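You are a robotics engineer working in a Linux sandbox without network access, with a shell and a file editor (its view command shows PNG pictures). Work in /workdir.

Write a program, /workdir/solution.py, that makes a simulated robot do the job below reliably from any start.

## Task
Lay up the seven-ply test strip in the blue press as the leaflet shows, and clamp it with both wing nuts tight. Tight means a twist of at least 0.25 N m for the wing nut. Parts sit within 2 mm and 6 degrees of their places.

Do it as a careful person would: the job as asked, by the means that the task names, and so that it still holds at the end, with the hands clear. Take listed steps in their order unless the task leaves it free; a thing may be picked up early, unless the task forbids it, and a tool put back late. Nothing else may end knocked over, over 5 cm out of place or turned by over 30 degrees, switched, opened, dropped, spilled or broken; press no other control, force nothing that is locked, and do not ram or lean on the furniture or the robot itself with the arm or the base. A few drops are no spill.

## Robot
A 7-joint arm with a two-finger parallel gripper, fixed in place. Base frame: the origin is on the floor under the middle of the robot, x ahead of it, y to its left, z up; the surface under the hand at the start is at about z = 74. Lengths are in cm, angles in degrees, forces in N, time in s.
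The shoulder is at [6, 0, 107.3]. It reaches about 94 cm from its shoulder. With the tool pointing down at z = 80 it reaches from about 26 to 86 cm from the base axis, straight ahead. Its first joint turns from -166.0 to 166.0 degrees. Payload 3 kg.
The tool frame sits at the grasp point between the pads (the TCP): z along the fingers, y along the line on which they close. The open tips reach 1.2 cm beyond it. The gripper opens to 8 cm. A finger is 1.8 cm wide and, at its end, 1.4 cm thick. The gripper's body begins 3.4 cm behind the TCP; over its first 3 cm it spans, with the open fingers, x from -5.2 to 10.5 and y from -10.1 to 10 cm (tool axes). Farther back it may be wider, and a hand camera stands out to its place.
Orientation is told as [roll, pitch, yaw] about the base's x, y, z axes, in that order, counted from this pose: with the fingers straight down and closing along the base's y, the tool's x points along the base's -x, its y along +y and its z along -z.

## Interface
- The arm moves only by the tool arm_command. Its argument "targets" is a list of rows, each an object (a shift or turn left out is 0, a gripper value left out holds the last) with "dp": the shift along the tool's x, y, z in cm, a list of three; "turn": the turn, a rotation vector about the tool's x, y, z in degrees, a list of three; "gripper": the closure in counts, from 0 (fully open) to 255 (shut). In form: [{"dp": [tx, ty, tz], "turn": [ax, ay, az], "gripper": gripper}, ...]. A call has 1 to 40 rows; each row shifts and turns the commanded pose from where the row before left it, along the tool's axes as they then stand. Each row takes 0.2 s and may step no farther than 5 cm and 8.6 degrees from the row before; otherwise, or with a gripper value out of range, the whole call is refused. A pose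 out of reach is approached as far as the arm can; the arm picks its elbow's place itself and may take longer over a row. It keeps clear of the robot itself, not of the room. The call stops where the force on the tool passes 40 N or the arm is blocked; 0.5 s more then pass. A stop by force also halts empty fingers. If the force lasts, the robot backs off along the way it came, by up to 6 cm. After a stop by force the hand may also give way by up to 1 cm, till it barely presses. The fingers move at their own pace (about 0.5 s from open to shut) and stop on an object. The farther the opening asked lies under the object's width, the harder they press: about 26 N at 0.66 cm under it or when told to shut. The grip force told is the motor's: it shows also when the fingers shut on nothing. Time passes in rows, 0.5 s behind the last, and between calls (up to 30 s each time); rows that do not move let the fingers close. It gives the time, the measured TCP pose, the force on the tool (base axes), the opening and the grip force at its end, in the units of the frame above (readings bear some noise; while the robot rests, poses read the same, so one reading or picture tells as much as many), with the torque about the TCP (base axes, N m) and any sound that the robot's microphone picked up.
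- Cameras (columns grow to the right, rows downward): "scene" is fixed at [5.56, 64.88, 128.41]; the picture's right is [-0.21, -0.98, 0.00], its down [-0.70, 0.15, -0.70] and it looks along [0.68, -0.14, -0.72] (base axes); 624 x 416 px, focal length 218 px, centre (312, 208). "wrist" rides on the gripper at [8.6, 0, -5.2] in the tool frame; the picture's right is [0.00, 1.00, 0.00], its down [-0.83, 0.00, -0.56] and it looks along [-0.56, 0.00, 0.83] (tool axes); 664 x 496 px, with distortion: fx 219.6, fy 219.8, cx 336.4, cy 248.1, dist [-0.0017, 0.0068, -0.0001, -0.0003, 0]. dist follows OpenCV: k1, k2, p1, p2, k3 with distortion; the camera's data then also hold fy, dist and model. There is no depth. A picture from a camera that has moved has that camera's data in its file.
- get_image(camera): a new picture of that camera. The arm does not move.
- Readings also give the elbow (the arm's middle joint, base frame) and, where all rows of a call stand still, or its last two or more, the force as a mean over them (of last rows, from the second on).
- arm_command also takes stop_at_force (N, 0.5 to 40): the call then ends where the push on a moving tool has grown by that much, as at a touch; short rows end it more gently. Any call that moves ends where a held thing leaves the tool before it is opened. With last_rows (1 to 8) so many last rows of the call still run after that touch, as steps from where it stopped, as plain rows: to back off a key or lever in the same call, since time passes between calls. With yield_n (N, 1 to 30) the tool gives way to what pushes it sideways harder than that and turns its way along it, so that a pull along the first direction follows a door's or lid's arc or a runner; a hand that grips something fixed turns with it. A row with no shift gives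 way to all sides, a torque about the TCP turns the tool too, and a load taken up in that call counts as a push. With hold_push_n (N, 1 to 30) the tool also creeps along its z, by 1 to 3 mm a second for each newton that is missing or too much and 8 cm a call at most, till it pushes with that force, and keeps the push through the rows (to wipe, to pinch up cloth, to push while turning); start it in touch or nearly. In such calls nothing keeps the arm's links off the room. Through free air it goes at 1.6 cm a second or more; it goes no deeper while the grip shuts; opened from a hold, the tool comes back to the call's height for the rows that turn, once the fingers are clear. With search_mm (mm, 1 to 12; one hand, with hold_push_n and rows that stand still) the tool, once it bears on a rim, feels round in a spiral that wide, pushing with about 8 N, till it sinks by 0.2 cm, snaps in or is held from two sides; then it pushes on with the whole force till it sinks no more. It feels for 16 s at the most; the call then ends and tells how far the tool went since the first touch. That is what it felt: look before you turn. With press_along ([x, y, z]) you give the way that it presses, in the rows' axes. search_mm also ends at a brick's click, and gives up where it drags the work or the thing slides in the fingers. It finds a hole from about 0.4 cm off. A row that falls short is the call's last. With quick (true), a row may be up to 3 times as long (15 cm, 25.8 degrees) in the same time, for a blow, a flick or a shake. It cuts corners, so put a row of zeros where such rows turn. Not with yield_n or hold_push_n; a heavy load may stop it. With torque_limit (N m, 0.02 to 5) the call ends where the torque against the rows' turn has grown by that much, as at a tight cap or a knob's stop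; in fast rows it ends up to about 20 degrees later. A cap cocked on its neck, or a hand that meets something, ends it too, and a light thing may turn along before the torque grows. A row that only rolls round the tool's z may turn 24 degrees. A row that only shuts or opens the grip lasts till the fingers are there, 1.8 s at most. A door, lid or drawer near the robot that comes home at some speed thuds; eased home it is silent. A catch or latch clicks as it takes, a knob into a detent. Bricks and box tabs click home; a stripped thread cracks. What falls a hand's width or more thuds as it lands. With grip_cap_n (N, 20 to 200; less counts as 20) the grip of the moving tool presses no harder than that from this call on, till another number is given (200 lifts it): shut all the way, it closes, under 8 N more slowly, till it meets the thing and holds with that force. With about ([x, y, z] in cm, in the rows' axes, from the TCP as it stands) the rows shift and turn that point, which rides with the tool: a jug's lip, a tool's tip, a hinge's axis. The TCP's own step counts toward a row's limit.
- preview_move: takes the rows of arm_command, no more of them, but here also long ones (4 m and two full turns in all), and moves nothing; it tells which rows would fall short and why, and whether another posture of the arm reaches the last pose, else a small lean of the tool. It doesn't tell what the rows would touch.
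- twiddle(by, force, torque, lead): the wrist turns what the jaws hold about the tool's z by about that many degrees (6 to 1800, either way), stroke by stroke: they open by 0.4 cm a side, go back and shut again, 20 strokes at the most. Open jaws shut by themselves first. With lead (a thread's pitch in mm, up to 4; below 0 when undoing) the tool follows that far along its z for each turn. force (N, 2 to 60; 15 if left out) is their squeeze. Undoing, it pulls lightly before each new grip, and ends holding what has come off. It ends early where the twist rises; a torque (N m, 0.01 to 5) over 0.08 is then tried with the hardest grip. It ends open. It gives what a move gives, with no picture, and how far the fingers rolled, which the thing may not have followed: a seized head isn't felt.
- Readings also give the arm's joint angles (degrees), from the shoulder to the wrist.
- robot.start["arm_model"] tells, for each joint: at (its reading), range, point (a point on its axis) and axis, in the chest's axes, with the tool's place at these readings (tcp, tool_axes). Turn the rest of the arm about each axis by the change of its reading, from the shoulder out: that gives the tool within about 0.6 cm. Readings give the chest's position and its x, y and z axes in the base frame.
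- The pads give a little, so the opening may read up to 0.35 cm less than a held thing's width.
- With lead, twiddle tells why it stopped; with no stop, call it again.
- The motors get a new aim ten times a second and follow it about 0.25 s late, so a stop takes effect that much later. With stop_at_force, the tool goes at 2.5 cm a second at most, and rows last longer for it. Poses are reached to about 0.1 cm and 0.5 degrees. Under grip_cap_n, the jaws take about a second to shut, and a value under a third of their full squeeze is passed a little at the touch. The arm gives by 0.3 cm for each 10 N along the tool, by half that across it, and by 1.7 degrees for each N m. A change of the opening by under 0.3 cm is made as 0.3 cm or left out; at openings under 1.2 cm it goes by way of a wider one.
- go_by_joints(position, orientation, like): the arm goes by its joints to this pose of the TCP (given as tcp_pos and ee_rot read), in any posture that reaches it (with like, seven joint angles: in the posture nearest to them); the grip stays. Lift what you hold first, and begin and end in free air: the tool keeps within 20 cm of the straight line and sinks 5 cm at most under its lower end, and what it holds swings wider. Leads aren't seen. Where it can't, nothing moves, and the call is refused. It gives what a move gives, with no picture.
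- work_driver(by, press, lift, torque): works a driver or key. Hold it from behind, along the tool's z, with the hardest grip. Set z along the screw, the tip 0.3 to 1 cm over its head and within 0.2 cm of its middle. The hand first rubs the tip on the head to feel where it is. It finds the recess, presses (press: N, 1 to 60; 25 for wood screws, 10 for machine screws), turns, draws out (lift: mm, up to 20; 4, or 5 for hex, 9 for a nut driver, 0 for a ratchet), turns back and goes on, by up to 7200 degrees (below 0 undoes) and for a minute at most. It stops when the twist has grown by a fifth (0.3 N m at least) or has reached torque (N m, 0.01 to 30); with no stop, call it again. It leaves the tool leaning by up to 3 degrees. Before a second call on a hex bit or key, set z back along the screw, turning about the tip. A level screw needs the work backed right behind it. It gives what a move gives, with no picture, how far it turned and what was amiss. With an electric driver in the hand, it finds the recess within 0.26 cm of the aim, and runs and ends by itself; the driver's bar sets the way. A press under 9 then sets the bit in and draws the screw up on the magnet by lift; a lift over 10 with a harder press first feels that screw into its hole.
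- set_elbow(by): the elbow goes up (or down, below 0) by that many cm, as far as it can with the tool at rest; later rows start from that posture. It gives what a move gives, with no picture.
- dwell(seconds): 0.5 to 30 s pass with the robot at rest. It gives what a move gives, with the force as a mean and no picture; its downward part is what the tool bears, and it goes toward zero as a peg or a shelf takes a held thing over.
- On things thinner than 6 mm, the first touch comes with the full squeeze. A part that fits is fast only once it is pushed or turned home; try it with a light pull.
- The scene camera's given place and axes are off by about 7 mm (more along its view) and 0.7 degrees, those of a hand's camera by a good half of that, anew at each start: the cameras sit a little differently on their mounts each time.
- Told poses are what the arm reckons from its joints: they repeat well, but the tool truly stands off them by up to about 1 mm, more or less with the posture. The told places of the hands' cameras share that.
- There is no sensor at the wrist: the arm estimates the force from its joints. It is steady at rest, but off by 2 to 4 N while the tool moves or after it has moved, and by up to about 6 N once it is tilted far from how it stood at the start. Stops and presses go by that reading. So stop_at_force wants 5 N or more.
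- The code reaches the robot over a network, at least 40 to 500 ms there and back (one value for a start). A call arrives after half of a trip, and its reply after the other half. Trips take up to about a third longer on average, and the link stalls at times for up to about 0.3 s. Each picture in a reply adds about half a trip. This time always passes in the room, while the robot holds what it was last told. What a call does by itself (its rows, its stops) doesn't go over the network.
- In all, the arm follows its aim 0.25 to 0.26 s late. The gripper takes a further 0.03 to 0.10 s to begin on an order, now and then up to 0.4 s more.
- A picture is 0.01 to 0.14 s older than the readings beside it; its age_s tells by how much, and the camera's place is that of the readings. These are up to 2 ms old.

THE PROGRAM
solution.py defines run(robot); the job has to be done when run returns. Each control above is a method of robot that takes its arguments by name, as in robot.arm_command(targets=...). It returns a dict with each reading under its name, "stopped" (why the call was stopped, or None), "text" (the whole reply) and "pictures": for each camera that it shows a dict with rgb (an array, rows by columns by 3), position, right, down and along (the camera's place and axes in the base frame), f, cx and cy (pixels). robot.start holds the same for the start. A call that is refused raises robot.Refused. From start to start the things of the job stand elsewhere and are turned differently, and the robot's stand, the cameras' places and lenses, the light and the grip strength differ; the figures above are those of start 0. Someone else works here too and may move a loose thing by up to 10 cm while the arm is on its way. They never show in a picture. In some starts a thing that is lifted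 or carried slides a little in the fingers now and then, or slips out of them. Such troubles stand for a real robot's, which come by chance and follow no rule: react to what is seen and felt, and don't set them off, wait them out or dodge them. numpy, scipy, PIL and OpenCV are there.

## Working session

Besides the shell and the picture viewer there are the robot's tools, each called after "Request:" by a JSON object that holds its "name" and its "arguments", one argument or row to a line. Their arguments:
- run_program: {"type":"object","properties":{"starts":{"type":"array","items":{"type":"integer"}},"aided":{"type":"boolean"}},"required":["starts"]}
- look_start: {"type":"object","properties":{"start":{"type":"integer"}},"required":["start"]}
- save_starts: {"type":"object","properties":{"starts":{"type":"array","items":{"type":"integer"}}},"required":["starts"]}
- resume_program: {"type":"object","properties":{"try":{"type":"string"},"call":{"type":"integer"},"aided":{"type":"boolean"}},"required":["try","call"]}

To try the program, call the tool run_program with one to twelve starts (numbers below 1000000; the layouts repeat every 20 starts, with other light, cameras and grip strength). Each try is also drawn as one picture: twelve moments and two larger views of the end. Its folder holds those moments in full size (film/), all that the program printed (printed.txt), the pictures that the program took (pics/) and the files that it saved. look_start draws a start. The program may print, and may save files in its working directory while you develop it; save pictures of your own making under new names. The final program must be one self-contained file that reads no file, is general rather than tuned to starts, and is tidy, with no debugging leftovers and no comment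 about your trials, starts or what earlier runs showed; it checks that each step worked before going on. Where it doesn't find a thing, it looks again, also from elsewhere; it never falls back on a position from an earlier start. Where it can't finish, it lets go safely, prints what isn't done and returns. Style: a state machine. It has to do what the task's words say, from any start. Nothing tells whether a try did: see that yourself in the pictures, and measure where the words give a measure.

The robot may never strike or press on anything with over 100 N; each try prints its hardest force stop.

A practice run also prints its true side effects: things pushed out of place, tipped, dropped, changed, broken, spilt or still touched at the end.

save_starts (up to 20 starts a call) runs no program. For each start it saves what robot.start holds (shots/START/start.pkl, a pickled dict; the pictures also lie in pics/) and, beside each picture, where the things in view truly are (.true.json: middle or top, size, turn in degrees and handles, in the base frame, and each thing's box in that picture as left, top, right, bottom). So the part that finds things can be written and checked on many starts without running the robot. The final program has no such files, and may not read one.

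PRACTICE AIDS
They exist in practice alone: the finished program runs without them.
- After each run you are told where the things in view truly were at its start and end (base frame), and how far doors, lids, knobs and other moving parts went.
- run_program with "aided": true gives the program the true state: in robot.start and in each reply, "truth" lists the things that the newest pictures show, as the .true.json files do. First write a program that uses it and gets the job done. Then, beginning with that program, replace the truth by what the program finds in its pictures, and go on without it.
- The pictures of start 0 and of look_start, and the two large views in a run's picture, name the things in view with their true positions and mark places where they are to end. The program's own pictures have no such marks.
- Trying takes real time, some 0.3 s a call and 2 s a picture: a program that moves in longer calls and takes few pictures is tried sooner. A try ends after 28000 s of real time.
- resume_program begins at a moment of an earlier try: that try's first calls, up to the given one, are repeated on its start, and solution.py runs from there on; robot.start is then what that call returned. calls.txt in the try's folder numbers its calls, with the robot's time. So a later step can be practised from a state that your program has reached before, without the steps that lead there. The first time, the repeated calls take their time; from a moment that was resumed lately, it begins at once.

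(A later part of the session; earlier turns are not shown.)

```bash
cd /workdir && sed -n 305,372p src/f_job.py && cat src/d_bench.py
```

```text
        self.rise()
        return self.search

    def examine(self):
        """Find out from close by how a nut lies."""
        self.arm.open_to(8)
        nut = fit_nut(self.look_round(self.part.middle, 12.5), self.part.middle)
        log('nut', twist_of(nut.pose), 'tilt', tilt(nut.pose), nut.middle, nut.score)  #D
        if not nut.confirmed:
            raise Trouble('the nut is not where it was')
        self.part.pose, self.part.examined = nut.pose, True
        return self.choose

    def approach(self):
        """Go over the part, and measure it from there and from closer by."""
        arm, part, planned = self.arm, self.part, self.part.pose
        self.travel(arm.over(part.pose @ self.grip.hold))
        arm.open_to(self.grip.opening)
        views = [arm.look()]
        self.locate(views, ON_BENCH * (1, 1, 5, 3, 3, 1), (8, 6, 4, 3, 2, 2))
        if differs(planned, part.pose, 0.8, 8):
            return self.choose
        arm.move(shift(z=3.5) @ part.pose @ self.grip.hold)
        self.locate(views + [arm.look()], ANYHOW, (5, 3, 2, 2))
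        return self.grasp

    def locate(self, views, freedom, reaches):
        """Correct the part's pose from the pictures; one that lies nearly flat is taken to lie flat."""
        part = self.part
        seen = remeasure(part, views, (0.15, 0.15, 0.15, 1, 1, 1) if part.kind is NUT else freedom, reaches)
        log('locate', twist_of(seen.pose), seen.score, getattr(seen, 'dbg', ''))  #D
        sure = seen.confirmed and (part.kind is not BAND or seen.score > 0.85)  # its grain can pass for its end
        if not sure and not (part.astray and seen.score > 0.5):
            raise Trouble('the %s is not where it was' % part.kind.name)
        part.pose = seen.pose
        if tilt(part.pose) < (8 if part.kind is NUT else 2):
            height, thickness = part.pose[2, 3], part.kind.size[2] * (part.kind is not NUT)
            usual = TABLE + thickness, self.bench.press.pose[2, 3] + self.step.base + thickness
            likeliest = usual[self.bench.in_press(part)]
            part.pose = level(part.pose, likeliest if abs(height - likeliest) < 0.2 else height)

    def grasp(self):
        arm, part = self.arm, self.part
        target = part.pose @ self.grip.hold
        floor = self.bench.press.pose[2, 3] - PRESS.top + 0.05
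        target = hover(target, max(target[2, 3], floor + tip_depth(target, self.grip.opening)))
        self.spoilt.append(target)
        arm.lower(target, 9)
        if arm.tool[2, 3] > target[2, 3] + 0.2:
            raise Trouble('something is in the way of the fingers')
        arm.open_to(0)
        if arm.opening < EMPTY or abs(arm.opening - self.grip.width + 0.12) > (0.8 if part.kind is NUT else 0.35):
            arm.open_to(self.grip.opening)
            raise Trouble('the grip missed the %s' % part.kind.name)
        held = inv(arm.tool) @ part.pose
        held[1, 3] = self.held[1, 3]
        self.grip = Grip(inv(held), self.grip.opening, arm.opening + 0.12)
        self.holding, self.refuted, self.refusals = True, False, 0
        self.rise()
        return self.carry

    def measure_held(self):
        """Check that the part is still held, and see how far it has slid between the pads."""
        arm, kind = self.arm, self.part.kind
        if arm.opening < EMPTY or abs(arm.opening - self.grip.width) > 0.6:
            raise Trouble('the %s has slipped' % kind.name)
        seen = fit_held(Thing(kind, arm.tool @ self.held), arm.look())
        change = twist_of(inv(arm.tool) @ seen.pose @ self.grip.hold)

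# ---------------------------------------------------------------- the bench as it is known

class Bench:
    """The press, the leaflet, the parts that wait or are laid, and the racks under them."""

    def __init__(self, shoulder):
        self.shoulder = shoulder
        self.press = self.leaflet = None
        self.waiting, self.laid, self.homes, self.racks = [], [], [], []

    def furnish(self):
        """Note where each part was found, and the racks that the plies and the washers lie on."""
        self.homes = [Thing(thing.kind, thing.pose) for thing in self.waiting if thing.kind is not NUT]
        raised = [home for home in self.homes if home.pose[2, 3] > TABLE + 1.5]
        for kinds in ((FACE, CORE), (BAND,)):
            plies = [home for home in raised if home.kind in kinds]
            if plies:
                middle, (length, width), angle = cv2.minAreaRect(self.footprint(plies))
                self.racks.append(post(shift(*middle, TABLE + 0.8) @ turn(z=angle), length + 1.2, width + 1.2))
                self.racks += [post(level(ply.pose, TABLE + 1.7), ply.kind.size[0] + 1.6, 3.3) for ply in plies]
        washers = [home.middle for home in raised if home.kind is WASHER]
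        for middle in washers:
            block = shift(*middle[:2], TABLE + 1.55) @ turn(z=heading(washers[0] - washers[-1]))
            self.racks.append(post(block, 1.6 if len(washers) > 1 else 4.8, 4.8))

    @staticmethod
    def footprint(things):
        return np.vstack([apply(thing.pose, outline(thing.kind)[0]) for thing in things])[:, :2].astype(np.float32)

    def obstacles(self, without=None):
        boxes = list(self.racks)
        if self.press:
            press = self.press.pose
            boxes.append(post(press, *PRESS.size[:2]))
            for x, y in product((-1, 1), repeat=2):
                boxes += [post(press @ shift(x * along, y * GUIDE_Y), 1.4, 0.85, GUIDE_TOP) for along in GUIDES_X]
                boxes.append(post(press @ shift(x * 16.9, y * 3.5), 1.3, 1.3, 0.4))
            for x in (-1, 1):
                boxes.append(post(press @ shift(x * 10.98), 0.8, 2.7, GUIDE_TOP))
                boxes.append(post(press @ shift(x * STUD_X), 1.1, 1.1, STUD_TOP))
        if self.leaflet:
            boxes.append((self.leaflet.pose @ shift(z=-8), np.array(LEAFLET.size) / 2 + (0.3, 0.5, 8)))
        for thing in self.waiting + self.laid:
            if thing is without:
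                continue
            if thing.kind is NUT:
                boxes.append((thing.pose @ shift(z=1.3), np.array(NUT.size) / 2))
            else:
                boxes.append(post(thing.pose, *thing.kind.size[:2]))
        return Obstacles(boxes)

    def from_studs(self, place):
        """The level distance of a place from the line between the studs."""
        x, y, _ = apply(inv(self.press.pose), place)
        return np.hypot(max(abs(x) - STUD_X, 0), y)

    def in_press(self, thing):
        points = apply(inv(self.press.pose) @ thing.pose, np.vstack(solids(thing.kind)))
        return bool(((abs(points[:, 0]) < 16.3) & (abs(points[:, 1]) < 4.2)).any())

    def free_places(self, without):
        """Places on the bare bench among the racks, away from the press, the roomiest first."""
        hull = cv2.convexHull(self.footprint([home for home in self.homes if home.kind is not WASHER] + [self.press]))
        places = apply(self.press.pose, lattice(np.arange(-40, 41, 2), np.arange(0, 33, 2), [-PRESS.top]))
        places = places[[cv2.pointPolygonTest(hull, tuple(place[:2]), True) > 2.0 and self.from_studs(place) > 10
                         for place in places]]
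        rooms = self.obstacles(without).distances(places + (0, 0, 0.5), 9.0)
        radii = norm(places[:, :2] - self.shoulder[:2], axis=1)
        chosen = []
        for k in np.argsort(0.4 * np.maximum(abs(radii - 52) - 16, 0) - rooms):
            if rooms[k] > 3.5 and all(norm(places[k] - other) > 3.5 for other in chosen):
                chosen.append(places[k])
        return chosen[:12]

    def on_leaflet(self, view, thing):
        """Whether the line of sight to the thing ends on the leaflet, which shows the parts too."""
        if not self.leaflet:
            return False
        face = inv(self.leaflet.pose)
        camera, place = apply(face, view.pose[:3, 3]), apply(face, thing.pose[:3, 3])
        crossing = camera + (place - camera) * camera[2] / (camera[2] - place[2] + 1e-9)
        return place[2] < 0.5 and (abs(crossing[:2]) < np.array(LEAFLET.size[:2]) / 2 + 0.5).all()

    def echo(self, view, thing):
        """Whether the line of sight to a nut or a washer passes through one that is known."""
        sight = thing.pose[:3, 3] - view.pose[:3, 3]
        return any(norm(np.cross(other.middle - view.pose[:3, 3], sight)) < 1.8 * norm(sight)
                   for other in self.waiting + self.laid if other.kind is thing.kind and other.kind not in BLOCKS)

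    def known(self, thing, fallen):
        """Whether a find is one of the things already noted."""
        near = 1.5 if fallen else thing.kind.size[1] * 0.8
        return any(other.kind is thing.kind and norm((other.middle - thing.middle) * (1, 1, 0.7)) < near
                   for other in self.waiting + self.laid)

    def glimpse(self, views, kinds, middle, fallen):
        """Rough finds of these kinds, best first; fallen things may lie at any height."""
        wanted = [(kind, top) for kind in kinds
                  for top in (min(kind.top, kind.size[2]) + np.arange(0, 8.1, 1.6) if fallen else [kind.top])]
        blocks = [pair for pair in wanted if pair[0] in BLOCKS]
        rough = []
        for view in views:
            area = (view.tool[:2, 3], 38) if middle is None else (middle, 24)
            seen = spot_blocks(view, blocks, *area, 0.2 if fallen else 0.33) if blocks else []
            for kind, top in wanted:
                if kind not in BLOCKS:
                    seen += (spot_nuts if kind is NUT else spot_washers)(view, top, *area)
            rough += [thing for thing in seen if not self.on_leaflet(view, thing) and not self.echo(view, thing)
                      and 18 < apart(thing.pose, shift(*self.shoulder)) < 95]
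        return sorted(rough, key=lambda thing: -thing.score)

    def spot(self, views, kinds, middle=None, fallen=False):
        """The things of these kinds that the pictures show and that are not yet known, best first."""
        rough, found = self.glimpse(views, kinds, middle, fallen), []
        for kind in kinds:
            distinct, gap = [], 1.5 if fallen else min(kind.size[0] * 0.7, 4.5)
            for thing in rough:
                if (thing.kind is kind and not self.known(thing, fallen)
                        and all(norm(thing.pose[:3, 3] - other.pose[:3, 3]) > gap for other in distinct)):
                    distinct.append(thing)
            for guess in distinct[:8 if fallen else kind.count + 2]:
                place = guess.pose[:3, 3]
                if kind is NUT:
                    nearest = sorted(views, key=lambda view: norm(view.pose[:3, 3] - place))
                    thing = fit_nut([view for view in nearest if view.sees(place[None])[0]][:3], place)
                    thing.score -= max(0, abs(thing.middle[2] - TABLE - 1.4) - (9 if fallen else 1.5))
                elif fallen:
                    thing = fit_fallen(guess, views)
                    thing.score = (3 * thing.score + thing.weakest) / 4
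                else:
                    thing = remeasure(guess, views, ON_BENCH * (1, 1, 10, 1, 1, 1))
                    thing.score = (thing.score + guess.score) / 2
                thing.astray = fallen
                log('spot', kind.name, '%.2f %.2f' % (guess.score, thing.score), twist_of(thing.pose))  #D
                if thing.score > (0.5 if kind in (PRESS, BOARD) else 0.62) and self.rests(thing):
                    found.append(thing)
        return sorted(found, key=lambda thing: -thing.score)

    def rests(self, thing):
        """Whether a find is neither sunk in the bench nor, if it is taken to have fallen, afloat in the air."""
        gap = self.obstacles().gap(apply(thing.pose, np.vstack(solids(thing.kind)))) if thing.astray else 0
        return thing.middle[2] > TABLE - 0.2 and gap < 2.0

    def note(self, found, least=0.0):
        """Add what is new among the finds to the things that wait, the surest first."""
        for thing in sorted(found, key=lambda thing: -thing.score):
            count = sum(other.kind is thing.kind for other in self.waiting + self.laid)
            if (count < thing.kind.count and thing.score > least and not self.known(thing, thing.astray)
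                    and (thing.astray or self.from_studs(thing.middle) > 4.5)):
                self.waiting.append(thing)

    def bears_washer(self, board):
        return any((abs(apply(inv(board.pose), thing.middle)[:2]) < (13, 1.5)).all()
                   for thing in self.waiting if thing.kind is WASHER)

    def missing(self):
        known = [thing.kind for thing in self.waiting + self.laid]
        return [kind for kind in (FACE, CORE, BAND, PLATE, BEAM, WASHER, NUT) if known.count(kind) < kind.count]
```

```bash
cd /workdir && cat src/a_head.py src/b_vision.py | cut -c1-200 | head -330
```

```text
"""Lay up a seven-ply test strip in the press and clamp it with two wing nuts.

Lengths are in cm, angles in degrees, and poses are 4 x 4 matrices in the base frame.
"""
from collections import namedtuple
from contextlib import suppress
from copy import copy
from functools import lru_cache
from itertools import product

import cv2
import numpy as np
from scipy.spatial.transform import Rotation

# ---------------------------------------------------------------- the things of the job

TABLE = 74.0

# size: length, width, thickness.  top: usual height of the top face over the bench.
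# tint and spread: log brightness, log red/green and log green/blue against the bench.
Kind = namedtuple('Kind', 'name count size top tint spread')
PRESS = Kind('press', 1, (37.0, 10.0, 1.8), 1.8, (-0.5, -0.27, -0.34), (1.2, 0.24, 0.24))
FACE = Kind('face veneer', 2, (21.0, 5.2, 0.3), 2.1, (-0.4, 0.58, 0.25), (0.9, 0.16, 0.16))
CORE = Kind('core veneer', 2, (21.0, 5.2, 0.3), 2.1, (0.15, 0.24, 0.48), (0.7, 0.11, 0.16))
BAND = Kind('crossband', 9, (7.0, 5.2, 0.35), 2.15, (0.6, 0.08, 0.19), (0.55, 0.11, 0.14))
PLATE = Kind('pressure plate', 1, (21.0, 5.2, 1.0), 1.0, (0.55, 0.0, -0.03), (0.8, 0.09, 0.11))
BEAM = Kind('clamp beam', 1, (32.0, 4.0, 3.0), 3.0, (-0.4, 0.38, 0.33), (0.8, 0.11, 0.15))
BOARD = Kind('nut board', 1, (24.0, 6.0, 0.8), 0.8, (-0.55, 0.28, 0.26), (0.8, 0.14, 0.18))
WASHER = Kind('washer', 2, (2.8, 2.8, 0.4), 2.0, (0.2, 0.01, -0.01), (0.9, 0.11, 0.14))
NUT = Kind('wing nut', 2, (5.4, 2.0, 2.6), 1.0, (0.0, 0.28, 1.0), (1.3, 0.22, 0.42))
LEAFLET = Kind('leaflet', 1, (42.0, 29.0, 0.3), 0.0, (0.65, 0.04, 0.06), (0.45, 0.1, 0.13))
BLOCKS = (PRESS, FACE, CORE, BAND, PLATE, BEAM, BOARD)

STUD_X, STUD_TOP, PITCH = 13.8, 7.6, 0.15
GUIDES_X, GUIDE_Y, GUIDE_TOP = (3.5, 9.8), 3.08, 3.05
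HUB_RADIUS, HUB_HEIGHT, WING_THICKNESS, NUT_SPAN = 0.98, 1.17, 0.4, 5.3
WING = ((0.9, 0.08), (2.6, 1.17), (2.67, 2.13), (2.36, 2.5), (1.8, 2.5), (0.72, 1.17))
LEAFLET_SLOPE, LEAFLET_FOOT = 60.0, 0.45

# ---------------------------------------------------------------- geometry

DOWN = np.diag([-1.0, 1.0, -1.0, 1.0])
inv = np.linalg.inv
norm = np.linalg.norm


def shift(x=0.0, y=0.0, z=0.0):
    pose = np.eye(4)
    pose[:3, 3] = x, y, z
    return pose


def turn(x=0.0, y=0.0, z=0.0):
    """The rotation by a rotation vector."""
    pose = np.eye(4)
    pose[:3, :3] = cv2.Rodrigues(np.radians([x, y, z]))[0]
    return pose


def tool_turn(roll=0.0, pitch=0.0, yaw=0.0):
    """The tool's axes for an orientation as the robot tells it."""
    return turn(z=yaw) @ turn(y=pitch) @ turn(x=roll) @ DOWN


def twist_of(pose):
    return np.r_[pose[:3, 3], Rotation.from_matrix(pose[:3, :3]).as_rotvec(degrees=True)]


def pose_of(twist):
    return shift(*twist[:3]) @ turn(*twist[3:])


def apply(pose, points):
    return np.asarray(points, float) @ pose[:3, :3].T + pose[:3, 3]


def heading(vector):
    return np.degrees(np.arctan2(vector[1], vector[0]))


def tilt(pose):
    return np.degrees(np.arccos(np.clip(pose[2, 2], -1, 1)))


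def apart(pose, other):
    """The level distance between two poses."""
    return norm(pose[:2, 3] - other[:2, 3])


def circle(count):
    angles = np.arange(count) * 2 * np.pi / count
    return np.c_[np.cos(angles), np.sin(angles), np.zeros(count)]


def lattice(xs, ys, zs):
    return np.array(list(product(xs, ys, zs)), float)


def level(pose, height):
    """The pose laid flat at a height."""
    return shift(*pose[:2, 3], height) @ turn(z=heading(pose[:3, 0]))


def screwed(pose, stud, angle):
    """The pose carried down a stud's thread by an angle."""
    return stud @ shift(z=-PITCH * angle / 360) @ turn(z=-angle) @ inv(stud) @ pose


def differs(pose, other, distance, angle):
    twist = twist_of(inv(pose) @ other)
    return norm(twist[:3]) > distance or norm(twist[3:]) > angle


def solids(kind):
    """A thing's convex pieces, as point sets in its own frame."""
    if kind is NUT:
        ring = circle(16) * HUB_RADIUS
        wing = np.array([(x, y * WING_THICKNESS / 2, z) for x, z in WING for y in (-1, 1)])
        return np.vstack([ring, ring + (0, 0, HUB_HEIGHT)]), wing, wing * (-1, 1, 1)
    rim = outline(kind)[0][::2] * (1, 1, 0)
    return np.vstack([rim, rim - (0, 0, kind.size[2])]),


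@lru_cache(None)
def outline(kind):
    """Points on the edges of the top face, their outward normals, and the side that each lies on."""
    length, width, _ = kind.size
    edges, bevel = [], 0.15 * (kind in (PRESS, BEAM))
    for side, normal in enumerate(circle(4)):
        if kind is WASHER:
            edges += [(way * length / 2, way, side) for way in circle(40)[10 * side:10 * side + 10]]
        else:
            out, half = (width / 2, length / 2) if side % 2 else (length / 2, width / 2)
            edges += [(normal * out + np.cross((0, 0, along), normal) - (0, 0, bevel), normal, side)
                      for along in np.linspace(0.3 - half, half - 0.3, int(min(half * 6, 40)))]
    for x, radius in {BEAM: ((STUD_X, 0.575), (-STUD_X, 0.575)), WASHER: ((0, 0.53),)}.get(kind, ()):
        edges += [(way * radius + (x, 0, 0), -way, 4) for way in circle(16)]
    return tuple(np.array(column) for column in zip(*edges))


class Thing:
    """A nut's origin is the middle of its seat; that of all others the middle of the top face."""

    astray = examined = shifted = held = ends = False
    tint = twist = None

    def __init__(self, kind, pose, score=0.0):
        self.kind, self.pose = kind, pose
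        self.score = self.weakest = score

    @property
    def middle(self):
        return apply(self.pose, (0, 0, 1.2 if self.kind is NUT else 0))

    @property
    def confirmed(self):
        return self.score > 0.6 and self.weakest > 0.25

# ---------------------------------------------------------------- seeing

# How far a fit may shift and turn a thing, or the camera on its mount, from where it was expected.
ON_BENCH = np.array([1.0, 1.0, 0.03, 0.1, 0.1, 5.0])
ANYHOW = np.array([1.0, 1.0, 0.4, 3.0, 2.0, 5.0])
FALLEN = np.array([2.0, 2.0, 2.0, 20.0, 12.0, 12.0])
IN_HAND = np.array([0.4, 0.06, 0.2, 0.4, 3.0, 0.5])
MOUNT = np.array([0.25, 0.25, 0.25, 0.3, 0.3, 0.3])
BLEACHED = 245


def finger_corners(opening, side):
    """The pad and the shank of one finger, in the tool frame."""
    pad = [(x, y, z) for x in (-0.9, 0.9) for y, z in ((0, 1.2), (1.4, 1.2), (0, -0.9), (1.6, -0.9))]
    shank = [(x, y, z) for x in (-1.05, 1.05) for y, z in ((0.1, -0.7), (1.6, -0.7), (0.3, -3.5), (3.0, -3.5))]
    return [(np.array(part) + (0, opening / 2, 0)) * (1, side, 1) for part in (pad, shank)]


class Eye:
    """What is learnt about the wrist camera: its true seat on the mount and its colour cast."""

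    def __init__(self):
        self.seat = np.eye(4)
        self.grey = np.array([np.log(105), 0.05, 0.1])

    def balance(self, views):
        """Take the commonest dull colour on the bench as grey."""
        spots = np.vstack([circle(180) * radius + (0, 0, TABLE) for radius in range(50, 86, 2)])
        tints = np.vstack([view.sample(view.logs, view.project(spots))[view.sees(spots)] for view in views])
        grey = self.grey
        for width in (2, 1.5, 1, 1, 1):
            weights = np.exp(-0.5 * (((tints - grey) / (0.25, 0.04, 0.05) / width) ** 2).sum(1))
            grey = weights @ tints / weights.sum()
        self.grey[1:] = grey[1:]

    def likeness(self, logs, kind, tint=None):
        """How like the kind's colour the tints are; the pale crossbands lose their hue in bright light."""
        tint = self.grey + kind.tint if tint is None else tint
        distance = ((logs - tint.astype(np.float32)) / np.float32(kind.spread)) ** 2
        if kind is BAND:
            distance[..., 1:] *= np.clip((np.log(BLEACHED) - logs[..., :1]) / 0.1, 0, 1)
        return 1 / (1 + distance.sum(-1) ** 3)


class View:
    """One picture of the wrist camera, with the hand's own outline masked out."""

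    def __init__(self, eye, shot, tool, opening):
        self.eye, self.tool = eye, tool
        self.lens = shot['f'], shot.get('fy', shot['f']), shot['cx'] - 0.5, shot['cy'] - 0.5
        self.distortion = shot.get('dist', np.zeros(5))
        self.told = shift(*shot['position'])
        axes = np.array([shot['right'], shot['down'], shot['along']], float).T
        self.told[:3, :3] = Rotation.from_matrix(axes).as_matrix()
        self.rgb = cv2.GaussianBlur(np.asarray(shot['rgb'], np.float32), (0, 0), 0.6)
        red, green, blue = np.moveaxis(np.log(self.rgb + 4), 2, 0)
        self.logs = np.dstack([green, red - green, green - blue])
        self.logs[self.rgb[..., 1] > BLEACHED, 1:] = eye.grey[1:]
        hidden = np.zeros(green.shape, np.uint8)
        hidden[int(0.86 * len(hidden)):] = 1
        for part in finger_corners(opening, 1) + finger_corners(opening, -1):
            cv2.fillConvexPoly(hidden, cv2.convexHull(self.project(apply(tool, part)).astype(np.int32)), 1)
        self.clear = 1 - cv2.dilate(hidden, np.ones((15, 15), np.uint8)).astype(np.float32)
        self.clear[:3] = self.clear[:, :3] = self.clear[:, -3:] = 0

    @property
    def pose(self):
        return self.told @ self.eye.seat

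    def project(self, points):
        pose = self.pose
        local = (points - pose[:3, 3]) @ pose[:3, :3]
        x, y = np.moveaxis(local[..., :2] / np.maximum(local[..., 2:], 0.01), -1, 0)
        k1, k2, p1, p2 = self.distortion[:4]
        square = np.minimum(x * x + y * y, 5)
        gain = 1 + k1 * square + k2 * square * square
        fx, fy, cx, cy = self.lens
        far = square >= 5
        return np.stack([cx + fx * (x * gain + ~far * 2 * p1 * x * y + p2 * (square + 2 * x * x * ~far)),
                         cy + fy * (y * gain + ~far * 2 * p2 * x * y + p1 * (square + 2 * y * y * ~far))], -1)

    @staticmethod
    def sample(image, pixels, how=cv2.INTER_LINEAR):
        grid = np.clip(pixels, -50, 2000).astype(np.float32).reshape(len(pixels), -1, 2)
        return cv2.remap(image, grid, None, how).reshape(pixels.shape[:-1] + image.shape[2:])

    def sees(self, points):
        return self.sample(self.clear, self.project(points)) > 0.99

    def tint_of(self, thing):
        """The colour that the thing's top face has in this light."""
        rim, normals, sides = outline(thing.kind)
        points = apply(thing.pose, (rim - 0.5 * normals)[sides < 4])
        points = points[self.sees(points)]
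        return np.median(self.sample(self.logs, self.project(points)), 0) if len(points) > 3 else None

    def plan(self, middle, span, step, height):
        """The picture redrawn as a plan of one level: tints, visibility and each cell's place."""
        line = np.arange(-round(span / step), round(span / step) + 1) * step
        places = np.dstack(np.meshgrid(middle[0] + line, middle[1] + line) + (np.full((len(line),) * 2, height),))
        pixels = self.project(places)
        return self.sample(self.logs, pixels), self.sample(self.clear, pixels) > 0.99, places

    def edges(self, thing, reach):
        """Search across the thing's outline: model points, image normals, offsets and sides."""
        rim, normals, sides = outline(thing.kind)
        camera = apply(inv(thing.pose), self.pose[:3, 3])
        facing = ((camera - rim) * normals).sum(1)
        wall = facing * thing.kind.size[2] * self.lens[0] / ((camera - rim) ** 2).sum(1)
        usable = (wall < 0.7) | ((wall > reach + 2.5) & (thing.kind is not PRESS))
        usable &= norm(camera - rim, axis=1) < 60
        feet = (wall >= 0.7) & (sides < 4) & thing.held
        rim = np.vstack([rim[usable], rim[feet] * (1, 1, -1) - (0, 0, thing.kind.size[2])])
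        normals, sides = np.vstack([normals[usable], normals[feet]]), np.r_[sides[usable], sides[feet]]
        if not len(rim):
            return None
        pixels = self.project(apply(thing.pose, rim))
        along = self.project(apply(thing.pose, rim + 0.02 * np.cross((0, 0, 1), normals))) - pixels
        along /= norm(along, axis=1, keepdims=True) + 1e-9
        across = along[:, ::-1] * (1, -1)
        across *= np.sign(((self.project(apply(thing.pose, rim + 0.02 * normals)) - pixels) * across).sum(1))[:, None]
        steps = np.arange(-reach - 1, reach + 1.01, 0.5)
        lines = pixels[:, None] + across[:, None] * steps[:, None]
        clear = self.sample(self.clear, lines) > 0.99
        visible = clear[:, abs(steps) <= 3].all(1)
        profile = sum(self.sample(self.rgb, lines + k * along[:, None], cv2.INTER_CUBIC) for k in (-1, 0, 1)) / 3
        slope = norm(profile[:, 2:] - profile[:, :-2], axis=2)
        before, peak, after = slope[:, :-2], slope[:, 1:-1], slope[:, 2:]
        inside = self.sample(self.logs, lines[:, 2:-2] - 2.5 * across[:, None])
        merit = (peak >= before) * (peak >= after) * (peak > 4) * np.sqrt(peak)
        merit = merit * self.eye.likeness(inside, thing.kind, thing.tint)
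        merit = merit * clear[:, 2:-2] * np.exp(-0.5 * (steps[2:-2] / reach) ** 2)
        best = np.arange(len(rim)), merit.argmax(1)
        bend = np.minimum(before[best] - 2 * peak[best] + after[best], -1e-6)
        offsets = steps[2:-2][best[1]] + np.clip(0.25 * (before[best] - after[best]) / bend, -0.5, 0.5)
        offsets[merit[best] < 0.25] = 99
        return rim[visible], across[visible], offsets[visible], sides[visible]


def refine(things, views, freedom, reaches=(8, 6, 4, 3, 2, 2), eye=None):
    """Fit the things, and an eye's seat if given, to the pictures; a score is the share of outline confirmed."""
    starts = [thing.pose for thing in things] + [np.eye(4)]
    stiffness = np.r_[np.tile(freedom, len(things)), MOUNT] ** -2.0
    for reach in reaches:
        slopes, offsets, owners = [np.zeros((0, len(stiffness)))], [[]], [np.zeros((0, 2))]
        for view, (k, thing) in product(views, enumerate(things)):
            found = view.edges(thing, reach)
            if found is None or not len(found[0]):
                continue
            rim, across, offset, sides = found
            points = apply(thing.pose, rim)
            pull = np.stack([((view.project(points + step) - view.project(points)) * across).sum(1) * 100
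                             for step in np.eye(3) / 100], 1)
            slope = np.zeros((len(rim), len(stiffness)))
            own = pull @ thing.pose[:3, :3]
            slope[:, 6 * k:6 * k + 6] = np.c_[own, np.radians(np.cross(rim, own))]
            if eye:
                own = -pull @ view.pose[:3, :3]
                slope[:, -6:] = np.c_[own, np.radians(np.cross(apply(inv(view.pose), points), own))]
            slopes.append(slope)
            offsets.append(offset)
            owners.append(np.c_[np.full(len(rim), k), sides])
        slopes, offsets, owners = np.vstack(slopes), np.concatenate(offsets), np.vstack(owners)
        poses = [thing.pose for thing in things] + [eye.seat if eye else np.eye(4)]
        moved = np.concatenate([twist_of(inv(start) @ pose) for start, pose in zip(starts, poses)])
        step = np.zeros(len(stiffness))
        for scale in (reach, reach / 2, reach / 3):
            weights = (offsets < 50) / (1 + ((offsets - slopes @ step) / scale) ** 2) ** 2
            step = np.linalg.solve(slopes.T @ (slopes * weights[:, None]) + np.diag(stiffness),
                                   slopes.T @ (weights * offsets) - moved * stiffness)
        for k, thing in enumerate(things):
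            thing.pose = thing.pose @ pose_of(step[6 * k:6 * k + 6])
```

```bash
cd /workdir && sed -n 172,300p src/b_vision.py && cat dv.py && cat src/z_debug.py
```

```text
            thing.pose = thing.pose @ pose_of(step[6 * k:6 * k + 6])
        if eye:
            eye.seat = eye.seat @ pose_of(step[-6:])
    confirmed = abs(offsets - slopes @ step) < 1.2
    for k, thing in enumerate(things):
        sides = [confirmed[(owners == (k, side)).all(1)] for side in range(5)]
        shares = [side.mean() for side in sides if len(side) >= 3]
        thing.score = float(np.mean(shares)) if len(shares) >= 3 - thing.held else 0.0
        thing.weakest = min((side.mean() for side in sides[:4] if len(side) >= 8), default=thing.score)
        thing.ends = bool(sides[0].sum() + sides[2].sum() + sides[4].sum() > 5)
        thing.dbg = [(len(s), round(float(s.mean()), 2) if len(s) else 0) for s in sides]  #D


def slid(image, x, y):
    """The image read at an offset of whole cells."""
    return cv2.warpAffine(image, np.float32([[1, 0, -round(x)], [0, 1, -round(y)]]), image.shape[::-1],
                          flags=cv2.INTER_NEAREST)


def contrast(one, other):
    return np.minimum(cv2.transform(cv2.absdiff(one, other), np.float32([[3.0, 3.0, 3.0]])), 1)


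def peaks(scores, least, gap):
    """The cells where the score is highest within the gap, best first."""
    rows, columns = np.nonzero((scores > least) & (scores >= cv2.dilate(scores, np.ones((gap, gap), np.uint8))))
    return sorted(zip(rows, columns), key=lambda cell: -scores[cell])[:14]


def spot_blocks(view, wanted, middle, span, least=0.33):
    """Rough poses of rectangular things, by their colour and their four sides; wanted are (kind, top) pairs."""
    step, plane = 0.25, TABLE + 2.0
    logs, seen, places = view.plan(middle, span, step, plane)
    camera, size = view.pose[:3, 3], seen.shape
    likeness = {kind: np.where(seen, view.eye.likeness(logs, kind), np.float32(0.5)) for kind, _ in wanted}
    best = [(kind, (camera[2] - plane) / (camera[2] - TABLE - top), np.zeros(size, np.float32), np.zeros(size))
            for kind, top in wanted]
    for angle in range(0, 180, 3):
        spin = cv2.getRotationMatrix2D(((size[0] - 1) / 2,) * 2, angle, 1)
        tints = cv2.warpAffine(logs, spin, size)
        known = cv2.erode(cv2.warpAffine(seen.astype(np.uint8), spin, size), np.ones((5, 5), np.uint8)) > 0
        steps = [np.where(known, contrast(np.roll(tints, 2, axis), np.roll(tints, -1, axis)), np.float32(0.35))
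                 for axis in (0, 1)]
        for kind, scale, scores, angles in best:
            length, width = np.array(kind.size[:2]) * scale / step
            box = int(length / 2 - 1) * 2 + 1, int(width / 2 - 1) * 2 + 1
            long_side, end = cv2.blur(steps[0], (box[0], 1)), cv2.blur(steps[1], (1, box[1]))
            sides = [slid(long_side, 0, 0.5 + width / 2), slid(long_side, 0, 0.5 - width / 2),
                     slid(end, 0.5 + length / 2, 0), slid(end, 0.5 - length / 2, 0)]
            score = cv2.blur(cv2.warpAffine(likeness[kind], spin, size), box)
            score *= sum(sides) / 8 + np.minimum.reduce(sides) / 2
            score = cv2.warpAffine(score, spin, size, flags=cv2.INTER_LINEAR | cv2.WARP_INVERSE_MAP)
            angles[score > scores] = angle
            np.maximum(scores, score, out=scores)
    return [Thing(kind, shift(*(camera + (places[cell] - camera) / scale)) @ turn(z=angles[cell]), scores[cell])
            for kind, scale, scores, angles in best for cell in peaks(scores, least, 25)]


def spot_washers(view, top, middle, span):
    """Rough poses of washers: grey rings that stand out from their ground and their hole."""
    step = 0.125
    logs, seen, places = view.plan(middle, span, step, TABLE + top)

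    def ring(image, radius):
        return [np.roll(image, tuple(np.round(way[:2] * radius / step).astype(int)), (0, 1)) for way in circle(12)]

    face = ring(logs, 1.0)
    mean = sum(face) / len(face)
    scores = sum(ring(view.eye.likeness(logs, WASHER) * seen, 1.0)) / len(face)
    scores *= sum(contrast(mean, ground) for ground in ring(logs, 1.8)) / len(face)
    scores *= contrast(mean, cv2.blur(logs, (3, 3))) * (1 - sum(contrast(mean, part) for part in face) / len(face))
    return [Thing(WASHER, shift(*places[cell]), scores[cell]) for cell in peaks(scores, 0.15, 25)]


def spot_nuts(view, top, middle, span):
    """Rough places of wing nuts: patches of brass of about their size."""
    logs, seen, places = view.plan(middle, span, 0.25, TABLE + top)
    brass = view.eye.likeness(logs, NUT) * seen
    scores = cv2.GaussianBlur(brass, (0, 0), 6) - cv2.GaussianBlur(brass, (0, 0), 16)
    return [Thing(NUT, shift(*places[cell]), scores[cell]) for cell in peaks(scores, 0.07, 17)]


def spot_leaflet(views, press):
    """The leaflet on its stand, found by the long step from bench to brighter paper behind the press; else None."""
    half = LEAFLET.size[0] / 2
    foot = np.c_[np.linspace(1 - half, half - 1, 12), np.zeros((12, 2))]
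    rise = apply(turn(x=-LEAFLET_SLOPE), (0, -1, 0))
    ends = np.array([(side * (half - 0.6), 0, 0) + rise * up for side in (-1, 1) for up in (2, 5, 8)])
    paper = np.vstack([foot + 0.7 * rise, ends])
    beyond = np.vstack([foot + (0, 0.7, 0), ends + np.sign(ends * (1, 0, 0)) * 1.4])
    places = lattice(np.arange(-22, 22.1), np.arange(-36, -9, 0.5), [LEAFLET_FOOT - PRESS.top])
    maps = [np.dstack([view.logs[..., 0], view.clear, view.eye.likeness(view.logs, LEAFLET)]) for view in views]
    guesses = []
    for angle in range(-24, 25, 2):
        points = apply(press.pose, places[:, None] + apply(turn(z=angle), [paper, beyond])[:, None])
        steps = []
        for view, layers in zip(views, maps):
            light, clear, like = np.moveaxis(view.sample(layers, view.project(points).reshape(-1, len(paper), 2)), 2, 0)
            (inner, outer), seen = np.split(light, 2), np.prod(np.split(clear, 2), 0)
            steps.append(seen * like[:len(places)] * np.clip((inner - outer - 0.1) / 0.25, 0, 1))
        scores = np.max(steps, 0).mean(1)
        stand = press.pose @ shift(*places[scores.argmax()]) @ turn(z=angle) @ turn(x=-LEAFLET_SLOPE)
        guesses.append(Thing(LEAFLET, stand @ shift(y=-LEAFLET.size[1] / 2), scores.max()))
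    guesses.sort(key=lambda guess: -guess.score)
    log('leaflet guesses', [(round(g.score, 2), twist_of(inv(press.pose) @ g.pose)[:2].round(1).tolist()) for g in guesses[:3]])  #D
    fits = [remeasure(guess, views, (1, 1, 1, 0.3, 1, 2), (14, 10, 8, 6, 4, 3, 2)) for guess in guesses[:4]]
    return next((best for best in (max(fits, key=lambda fit: fit.score), guesses[0]) if best.score > 0.5), None)


class NutFit:
    """Matches the silhouette of a wing nut with the brass seen round a place."""

    def __init__(self, views, place):
        self.solids = solids(NUT)
        self.patches = []
        for view in views:
            radius = 4.3 * view.lens[0] / norm(view.pose[:3, 3] - place)
            grid = np.array(list(product(np.linspace(-radius, radius, 49), repeat=2)))
            pixels = grid[norm(grid, axis=1) < radius] + view.project(place)
            pixels = pixels[view.sample(view.clear, pixels) > 0.99]
            if len(pixels) > 700:
                brass, bleached = self.brass(view, pixels)
                self.patches.append((view, pixels[~bleached], brass[~bleached], max(radius / 24, 1.6)))

    @staticmethod
    def brass(view, pixels):
        """How like brass each pixel is, and where a highlight leaves that open."""
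        logs, (_, green, blue) = view.sample(view.logs, pixels), view.sample(view.rgb, pixels).T
        _, reddish, yellowish = (logs - view.eye.grey).T
import glob,json,pickle,sys,time,numpy as np,cv2
np.set_printoptions(precision=2,suppress=True,linewidth=170)
for _f in sorted(glob.glob('/workdir/src/[a-y]_*.py')): exec(compile(open(_f).read(),_f,'exec'))
log=print; STOP=STOP2=False
def shot(path):
    c=json.load(open(path+'.json')); c['rgb']=cv2.imread(path+'.png')[:,:,::-1].copy(); return c
def oldview(eye,path,op=8.0):
    c=shot(path); T=shift(*c['position']); T[:3,:3]=np.array([c['right'],c['down'],c['along']]).T
    M=shift(8.63,0,-5.13); a=np.radians(34.2); M[:3,:3]=np.array([[0,1,0],[-np.cos(a),0,-np.sin(a)],[-np.sin(a),0,np.cos(a)]]).T
    return View(eye,c,T@inv(M),op)
def grid(ims,cols,name='v/m.png'):
    h=max(i.shape[0] for i in ims);w=max(i.shape[1] for i in ims)
    ims=[np.pad(i,((0,h-i.shape[0]+2),(0,w-i.shape[1]+2),(0,0))) for i in ims]
    while len(ims)%cols: ims.append(ims[0]*0)
    cv2.imwrite(name,np.vstack([np.hstack(ims[k:k+cols]) for k in range(0,len(ims),cols)]))
def draw(v,things,sc=1,crop=None,mask=True):
    im=v.rgb[:,:,::-1]*((0.6+0.4*v.clear[...,None]) if mask else 1); im=cv2.resize(np.clip(im,0,255).astype(np.uint8),None,fx=sc,fy=sc,interpolation=cv2.INTER_CUBIC)
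    for t in things:
        if t.kind is NUT:
            for s in solids(NUT):
                cv2.polylines(im,[cv2.convexHull(np.round(((v.project(apply(t.pose,s))+.5)*sc-.5)*16).astype(np.int32))],True,(0,255,0),1,cv2.LINE_AA,4)
            continue
        P=outline(t.kind)[0] if t.kind is not LEAFLET else np.c_[np.linspace(-21,21,40),np.zeros((40,2))]
        for p in (v.project(apply(t.pose,P))+.5)*sc-.5:
            if abs(p).max()<5000: cv2.circle(im,(int(round(p[0])),int(round(p[1]))),0 if sc<2 else 1,(0,255,0),-1)
    if crop is not None: im=im[int(crop[1]*sc):int(crop[3]*sc),int(crop[0]*sc):int(crop[2]*sc)]
    return im
import re,io
class Run:
    def __init__(s,name):
        s.dir=glob.glob('/workdir/runs/'+name)[0]; L=open(s.dir+'/log.txt').read().split('\n')
        V=[l.split(None,2)[1:] for l in L if l.startswith('   view')]; F=sorted(glob.glob(s.dir+'/pics/*wrist.png'))
        F=F[len(F)-len(V):]
        s.meta={int(v[0]):(f[:-4],np.vstack([np.reshape(json.loads(v[1].rsplit(' ',1)[0]),(3,4)),[0,0,0,1]]),float(v[1].rsplit(' ',1)[1])) for v,f in zip(V,F)}
        s.S=pickle.load(open(s.dir+'/states.pkl','rb')); s.eye=s.state(10**9)[1]['eye']
    def state(s,n,name=None):
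        class U(pickle.Unpickler):
            def persistent_load(self,k): return globals()[k]
        return U(io.BytesIO([x for x in s.S if x[0]<=n and name in (None,x[1])][-1][3])).load()
    def job(s,n,name=None):
        d,a,nm=s.state(n,name)
        class R: start=pickle.load(open('/workdir/shots/0/start.pkl','rb')); Refused=KeyError
        j=Job(R); j.__dict__.update(d); j.arm.__dict__.update(a); j.planner.bench=j.bench; j.arm.eye=s.eye; return j
    def view(s,n):
        f,T,op=s.meta[n]; T[:3,:3]=Rotation.from_matrix(T[:3,:3]).as_matrix(); return View(s.eye,shot(f),T,op)
    def show(s,ns,things=(),cols=3,sc=1,crop=None):
        ims=[]
        for n in ns:
            im=draw(s.view(n),things,sc,crop,False).copy(); cv2.putText(im,str(n),(4,18),0,.6,(0,255,0),2); ims.append(im)
        grid(ims,cols)
def pan(v,F,w,h,res=.04,gain=1.5,tick=1):
    gx,gy=np.meshgrid(np.arange(-w/2,w/2,res),np.arange(-h/2,h/2,res)); im=v.sample(v.rgb,v.project(apply(F,np.dstack([gx,gy,gx*0]))),cv2.INTER_CUBIC)
    im=np.clip(im*gain,0,255).astype(np.uint8)[:,:,::-1].copy()
    for x in range(-int(w/2),int(w/2)+1):
        for y in range(-int(h/2),int(h/2)+1):
            if x%tick==0 and y%tick==0: cv2.circle(im,(int(round((x+w/2)/res)),int(round((y+h/2)/res))),2 if x==0 or y==0 else 1,(0,255,0) if x%5==0 and y%5==0 else (0,0,255),-1)
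    return im


# ---- development harness
import pickle as _pk, base64 as _b64, zlib as _zl, traceback as _tb, time as _tm
np.set_printoptions(precision=2, suppress=True, linewidth=200)
_LOG = []
def _w(*a):
    with open('log.txt', 'a') as f: print(*a, file=f)
class _Spy:
    def __init__(s, r): s.r, s.n, s.start, s.Refused, s.t = r, 0, r.start, r.Refused, 0
    def __getattr__(s, k):
        f = getattr(s.r, k)
        def g(**kw):
            try: o = f(**kw)
            except s.Refused as e:
                _w('   #%d %s REFUSED %s' % (s.n + 1, k, e)); raise
            s.n += 1
            if k == 'get_image': _w('   #%d pic' % s.n)
            elif 'tcp_pos' in o:
                s.t = o['time_s']
                _w('   #%d %s t=%.0f p=%s r=%s F=%s T=%s w=%.2f g=%.0f %s %s' % (s.n, k[:3], o['time_s'], o['tcp_pos'], o['ee_rot'], o['wrist_force'], o['wrist_torque'], o['gripper_width'], o['grasp_force'], ('STOP ' + str(o['stopped'])) if o['stopped'] else '',
                   ' | '.join(l for l in o['text'].split('\n') if l.split(':')[0] not in ('time_s', 'tcp_pos', 'ee_rot', 'wrist_force', 'wrist_torque', 'gripper_width', 'grasp_force', 'joint angles', 'elbow', 'chest position', 'chest axes'))))
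            return o
        return g
def _save(self, state):
    d = {k: v for k, v in self.__dict__.items() if k not in ('robot', 'arm', 'views', 'planner')}
    a = {k: v for k, v in self.arm.__dict__.items() if k not in ('robot', 'reply')}
    import io
    class P(_pk.Pickler):
        def persistent_id(s, o):
            for k, v in (globals().items() if isinstance(o, (Kind, type)) else ()):
                if o is v and k[0] != '_': return k
    b = io.BytesIO(); P(b).dump((d, a, state.__name__))
    _LOG.append((self.robot.n, state.__name__, len(self.bench.laid), b.getvalue()))
    _pk.dump(_LOG, open('states.pkl', 'wb'))
def _restore(job, blob):
    import io
    class U(_pk.Unpickler):
        def persistent_load(s, k): return globals()[k]
    d, a, name = U(io.BytesIO(blob)).load()
    job.__dict__.update(d); job.arm.__dict__.update(a); job.planner.bench = job.bench; return name
def _mark(self, state):
    _w('== %s [%d laid] after call %d t=%.0f cpu=%.0f' % (state.__name__, len(self.bench.laid), self.robot.n, self.robot.t, _tm.process_time()))
    _save(self, state)
Job.mark = _mark
def log(*a):
    _w(' ', *a)
    if a[0] == 'TROUBLE': _TR.append(str(a[1])[:60])
_TR = []
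STOP = False
_look = Arm.look
def _look2(self):
    v = _look(self); _w('   view', self.robot.n, np.round(self.tool[:3].ravel(), 4).tolist(), self.opening); return v
Arm.look = _look2
_RESUME = None
_EXTRA = None
def run(robot):
    spy = _Spy(robot)
    try:
        if _RESUME:
            spy.n = _RESUME[0]; spy.start = dict(robot.start)
            for k, v in _RESUME[2].items(): spy.start.setdefault(k, v)
        job = Job(spy)
        if _RESUME:
            name = _restore(job, _zl.decompress(_b64.b64decode(_RESUME[1])))
            if _EXTRA: _EXTRA(job)
            else: job.resume = getattr(job, name); job.run()
        else: job.run()
        print('laid', len(job.bench.laid), 't', spy.t, _TR)
    except Exception as e:
        _w(_tb.format_exc()); print('EXC', repr(e), 'laid', len(job.bench.laid), 't', spy.t)
```

```bash
cd /workdir && cat src/c_arm.py
```

```text
# ---------------------------------------------------------------- the arm

CRUISE = TABLE + 13.6  # the height at which the tool travels
STRETCH, FOREARM = 71.5, 7.8  # the wrist's longest way from the shoulder, and the forearm's radius


def hover(tool, height):
    return shift(z=height - tool[2, 3]) @ tool


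def squared(tool):
    """The pose turned about its fingertips so that they close on a level line."""
    tips, closing = apply(tool, (0, 0, 1.2)), tool[:3, 1]
    return shift(*tips) @ turn(*np.degrees(np.cross(closing, closing * (1, 1, 0)))) @ shift(*-tips) @ tool


class Trouble(Exception):
    """A step did not go as it should."""


class Arm:
    """The robot's controls, its kinematics and the pose that it was last told to take."""

    def __init__(self, robot):
        self.robot, self.eye = robot, Eye()
        model = robot.start['arm_model']
        chest = np.array(robot.start['chest position'], float)
        self.rest, self.limits = np.array(model['at'], float), np.array(model['range'], float)
        self.pivots = np.array(model['point'], float) + chest
        self.axes = np.array(model['axis'], float) / norm(model['axis'], axis=1, keepdims=True)
        self.rest_tool = shift(*(chest + model['tcp']))
        self.rest_tool[:3, :3] = Rotation.from_matrix(np.transpose(model['tool_axes'])).as_matrix()
        self.shoulder, self.wrist = self.pivots[0], apply(inv(self.rest_tool), self.pivots[5])
        self.read(robot.start)
        self.aim = self.tool

    def read(self, reply):
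        self.reply = reply
        self.tool = shift(*reply['tcp_pos']) @ tool_turn(*reply['ee_rot'])
        self.joints = np.array(reply['joint angles'], float)
        self.opening, self.stopped = reply['gripper_width'], reply['stopped']

    def forward(self, joints):
        """The tool's pose, and each joint's pivot and axis."""
        pose, pivots, axes = np.eye(4), [], []
        for pivot, axis, change in zip(self.pivots, self.axes, joints - self.rest):
            pivots.append(pose[:3, :3] @ pivot + pose[:3, 3])
            axes.append(pose[:3, :3] @ axis)
            link = turn(*(axis * change))
            link[:3, 3] = pivot - link[:3, :3] @ pivot
            pose = pose @ link
        return pose @ self.rest_tool, np.array(pivots), np.array(axes)

    def too_far(self, target):
        shoulder = apply(inv(target), self.shoulder)
        return np.hypot(norm(shoulder[:2]) - norm(self.wrist[:2]), shoulder[2] - self.wrist[2]) > STRETCH

    def solve(self, target, like=None):
        """Joint angles for a pose inside the limits, with the elbow up or like given ones; None if there are none."""
        if self.too_far(target):
            return None
        azimuth = heading(apply(target, (0, 0, self.wrist[2])) - self.shoulder)
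        joints = np.array([azimuth, 15, 0, 115, 0, 55, azimuth - heading(target[:3, 1]) + 90] if like is None else like)
        free = [0, 1, 3, 4, 5, 6]
        for _ in range(40):
            tool, pivots, axes = self.forward(joints)
            error = np.r_[target[:3, 3] - tool[:3, 3], 30 * np.radians(twist_of(target @ inv(tool))[3:])]
            if norm(error) < 0.02:
                joints[6] = (joints[6] + 225) % 360 - 225
                inside = (joints > self.limits[:, 0] + 2.5) & (joints < self.limits[:, 1] - 2.5)
                return joints if inside.all() and joints[3] > 40 else None
            slopes = np.vstack([np.cross(axes, tool[:3, 3] - pivots).T, 30 * axes.T])[:, free]
            step = np.degrees(np.linalg.solve(slopes.T @ slopes + 2 * np.eye(6), slopes.T @ error))
            joints[free] += step * min(1, 25 / abs(step).max())
        return None

    def forearm(self, joints):
        """The middles of balls that enclose the forearm and the wrist."""
        _, pivots, axes = self.forward(joints)
        line = np.linspace(pivots[3], pivots[5], 9)[3:]
        return np.vstack([line, line[-3:] + 8.5 * axes[5]])

    def over(self, tool, height=CRUISE):
        """The pose at cruising height over this one, or farther out where the arm would fold too far."""
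        outward = tool[:2, 3] - self.shoulder[:2]
        for distance in (0, 3, 6, 9):
            high = hover(shift(*(outward / norm(outward) * distance)) @ tool, height)
            if self.solve(high) is not None:
                return high
        return None

    def posture(self, tool, obstacles):
        """Joint angles for a pose that can be reached straight from above with the forearm clear; else None."""
        low = self.solve(tool)
        if low is None or obstacles.gap(self.forearm(low), FOREARM) < 0:
            return None
        high = self.over(tool)
        if high is None:
            return None
        path = np.linspace(low, self.solve(high), 17)
        singular = norm(path[:, [1, 5]], axis=1).min() < 4.5  # upper arm upright and wrist straight at once
        return low if np.ptp(path, axis=0).max() < 50 and not singular else None

    def polar(self, azimuth, radius, height):
        return shift(*self.shoulder[:2], height) @ turn(z=azimuth) @ shift(radius)

    def look(self):
        return View(self.eye, self.robot.get_image(camera='wrist')['pictures']['wrist'], self.tool, self.opening)

    def command(self, rows, target, **options):
        self.read(self.robot.arm_command(targets=rows, **options))
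        self.aim = self.tool if self.stopped or 'hold_push_n' in options else target

    def check_arrival(self):
        """After a move through free air, go on from where the tool is if that is not where it was sent."""
        if differs(self.aim, self.tool, 0.2, 1.2):
            self.aim = self.tool
        if self.stopped:
            raise Trouble('the move was stopped: %s' % self.stopped)

    def rows(self, targets, step=3.0, swing=8.0):
        """Rows that take the tool in straight lines through the targets; each makes good the rounding of the last."""
        rows, start, pose = [], self.aim, self.aim
        for target in targets:
            twist = twist_of(inv(start) @ target)
            count = int(max(1, np.ceil(norm(twist[:3]) / step), np.ceil(norm(twist[3:]) / swing - 0.01)))
            for k in range(1, count + 1):
                row = twist_of(inv(pose) @ start @ pose_of(twist * k / count))
                row = np.r_[row[:3].round(2), row[3:].round(1)]
                rows.append({'dp': row[:3].tolist(), 'turn': row[3:].tolist()})
                pose = pose @ pose_of(row)
            start = target
        return rows

    def glide(self, *targets, step=3.0, swing=8.0, **options):
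        """Move in straight lines; tells whether the call ran to its end."""
        self.command(self.rows(targets, step, swing), targets[-1], **options)
        return not self.stopped

    def move(self, *targets, **options):
        self.glide(*targets, **options)
        self.check_arrival()

    def lower(self, target, force, steps=4):
        """Go down to a pose, over the last bit in small steps, unless something is met."""
        stops = [shift(z=height) @ target for height in np.linspace(0.6, 0, steps + 1)]
        self.glide(*stops, step=0.6, stop_at_force=force)

    def swing(self, joints, splits=3):
        """Go to a posture by the joints; in halves if the robot finds the whole way too wide."""
        target = self.forward(joints)[0]
        angles = Rotation.from_matrix((target @ DOWN)[:3, :3]).as_euler('xyz', degrees=True)
        try:
            self.read(self.robot.go_by_joints(position=target[:3, 3].tolist(), orientation=angles.tolist(),
                                              like=joints.tolist()))
        except self.robot.Refused:
            if not splits:
                raise
            for stop in ((self.joints + joints) / 2, joints):
                self.swing(stop, splits - 1)
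        self.aim = target
        self.check_arrival()

    def settle(self, target, slack=0.035, angle=0.15):
        """The arm ignores tiny steps, so come at the target anew until it reads right."""
        for _ in range(5):
            error = inv(target) @ self.tool
            askew = norm(twist_of(target @ error @ inv(target))[3:] * (0.3, 0.3, 1)) > angle
            if not askew and apart(self.tool, target) <= slack:
                return
            self.move(shift(z=0.3) @ target @ turn(z=1.4 * askew), target)

    def feel(self):
        """Bear down lightly and feel round for a hole."""
        self.command([{}] * 3, self.aim, hold_push_n=8, search_mm=4, press_along=(-self.aim[2, :3]).tolist())

    def open_to(self, width):
        self.command([{'gripper': int(np.clip(255 * (1 - width / 8), 0, 255))}], self.aim)


# ---------------------------------------------------------------- keeping clear

BODY = np.vstack([lattice(np.linspace(-1.7, 1.7, 4), np.linspace(-9.9, 9.9, 23), [-3.4]),
                  lattice([-2.15, 2.15], np.linspace(-10.2, 10.2, 19), [-4.2, -6, -8, -10, -11.5, -13]),
                  lattice([-1, 0, 1], [-10.2, 10.2], [-4.2, -6, -8, -10, -18]),
                  lattice([-3.2, -4.2, -5.2], np.linspace(-2.7, 2.7, 6), [-4.5, -6.4, -8.5]),
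                  lattice(np.linspace(4.5, 9.7, 6), np.linspace(-3, 3, 6), [-5.0]),
                  lattice([6, 8.5, 10.8], [-3, -1, 1, 3], [-6.6, -8.5])]
                 + [circle(14) * 5.6 - (0, 0, back) for back in (12, 16, 20, 25, 30)])


@lru_cache(256)
def finger_points(opening):
    rings = [lattice(np.linspace(-half, half, 4), opening / 2 + np.linspace(inner, outer, 4), [z])
             for z, half, inner, outer in ((1.2, 0.9, 0, 1.4), (0.2, 0.9, 0, 1.45), (-0.8, 0.95, 0, 1.6),
                                           (-1.7, 1.0, 0.15, 2.1), (-2.6, 1.05, 0.3, 2.6))]
    return np.vstack(rings + [ring * (1, -1, 1) for ring in rings])


def tip_depth(tool, opening=0.0):
    """How far the lowest corner of the fingertips lies under the TCP."""
    return -(lattice((-0.9, 0.9), (-opening / 2, opening / 2), [1.2]) @ tool[2, :3]).min()


def post(pose, length, width, top=0.0):
    """A box that stands under the pose and reaches down through the bench."""
    return pose @ shift(z=top - 10), (length / 2, width / 2, 10)


class Obstacles:
    """The bench top and boxes on it."""

    def __init__(self, boxes=()):
        self.frames = np.array([inv(pose) for pose, _ in boxes]).reshape(-1, 4, 4)
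        self.halves = np.array([half for _, half in boxes], float).reshape(-1, 3)

    def distances(self, points, within):
        """Each point's distance from the nearest box; below zero inside one."""
        middle = points.mean(0)
        bounds = norm(np.maximum(abs(self.frames[:, :3] @ np.r_[middle, 1]) - self.halves, 0), axis=1)
        near = bounds < norm(points - middle, axis=1).max() + within
        frames = self.frames[near]
        beyond = abs(frames[:, :3, :3] @ points.T + frames[:, :3, 3:]) - self.halves[near, :, None]
        return (norm(np.maximum(beyond, 0), axis=1) + np.minimum(beyond.max(1), 0)).min(0, initial=within)

    def gap(self, points, radius=0.0):
        """The room round points, or round balls about them."""
        return min(self.distances(points, 5 + radius).min(), points[:, 2].min() - TABLE) - radius

    def room(self, tool, opening, lift=0.0):
        """The room round the hand, whose body is to keep a little farther off than its fingers."""
        return min(self.gap(apply(shift(z=lift) @ tool, finger_points(opening))), self.gap(apply(tool, BODY)) - 0.3)

    def grip_room(self, tool, opening, width):
        """The room for a grip, in which the fingertips may come close to what is under them."""
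        if any(self.gap(apply(tool, finger_points(span))) < 0.02 for span in (opening, width - 0.1)):
            return -1.0
        return self.room(tool, opening, 0.45)
```

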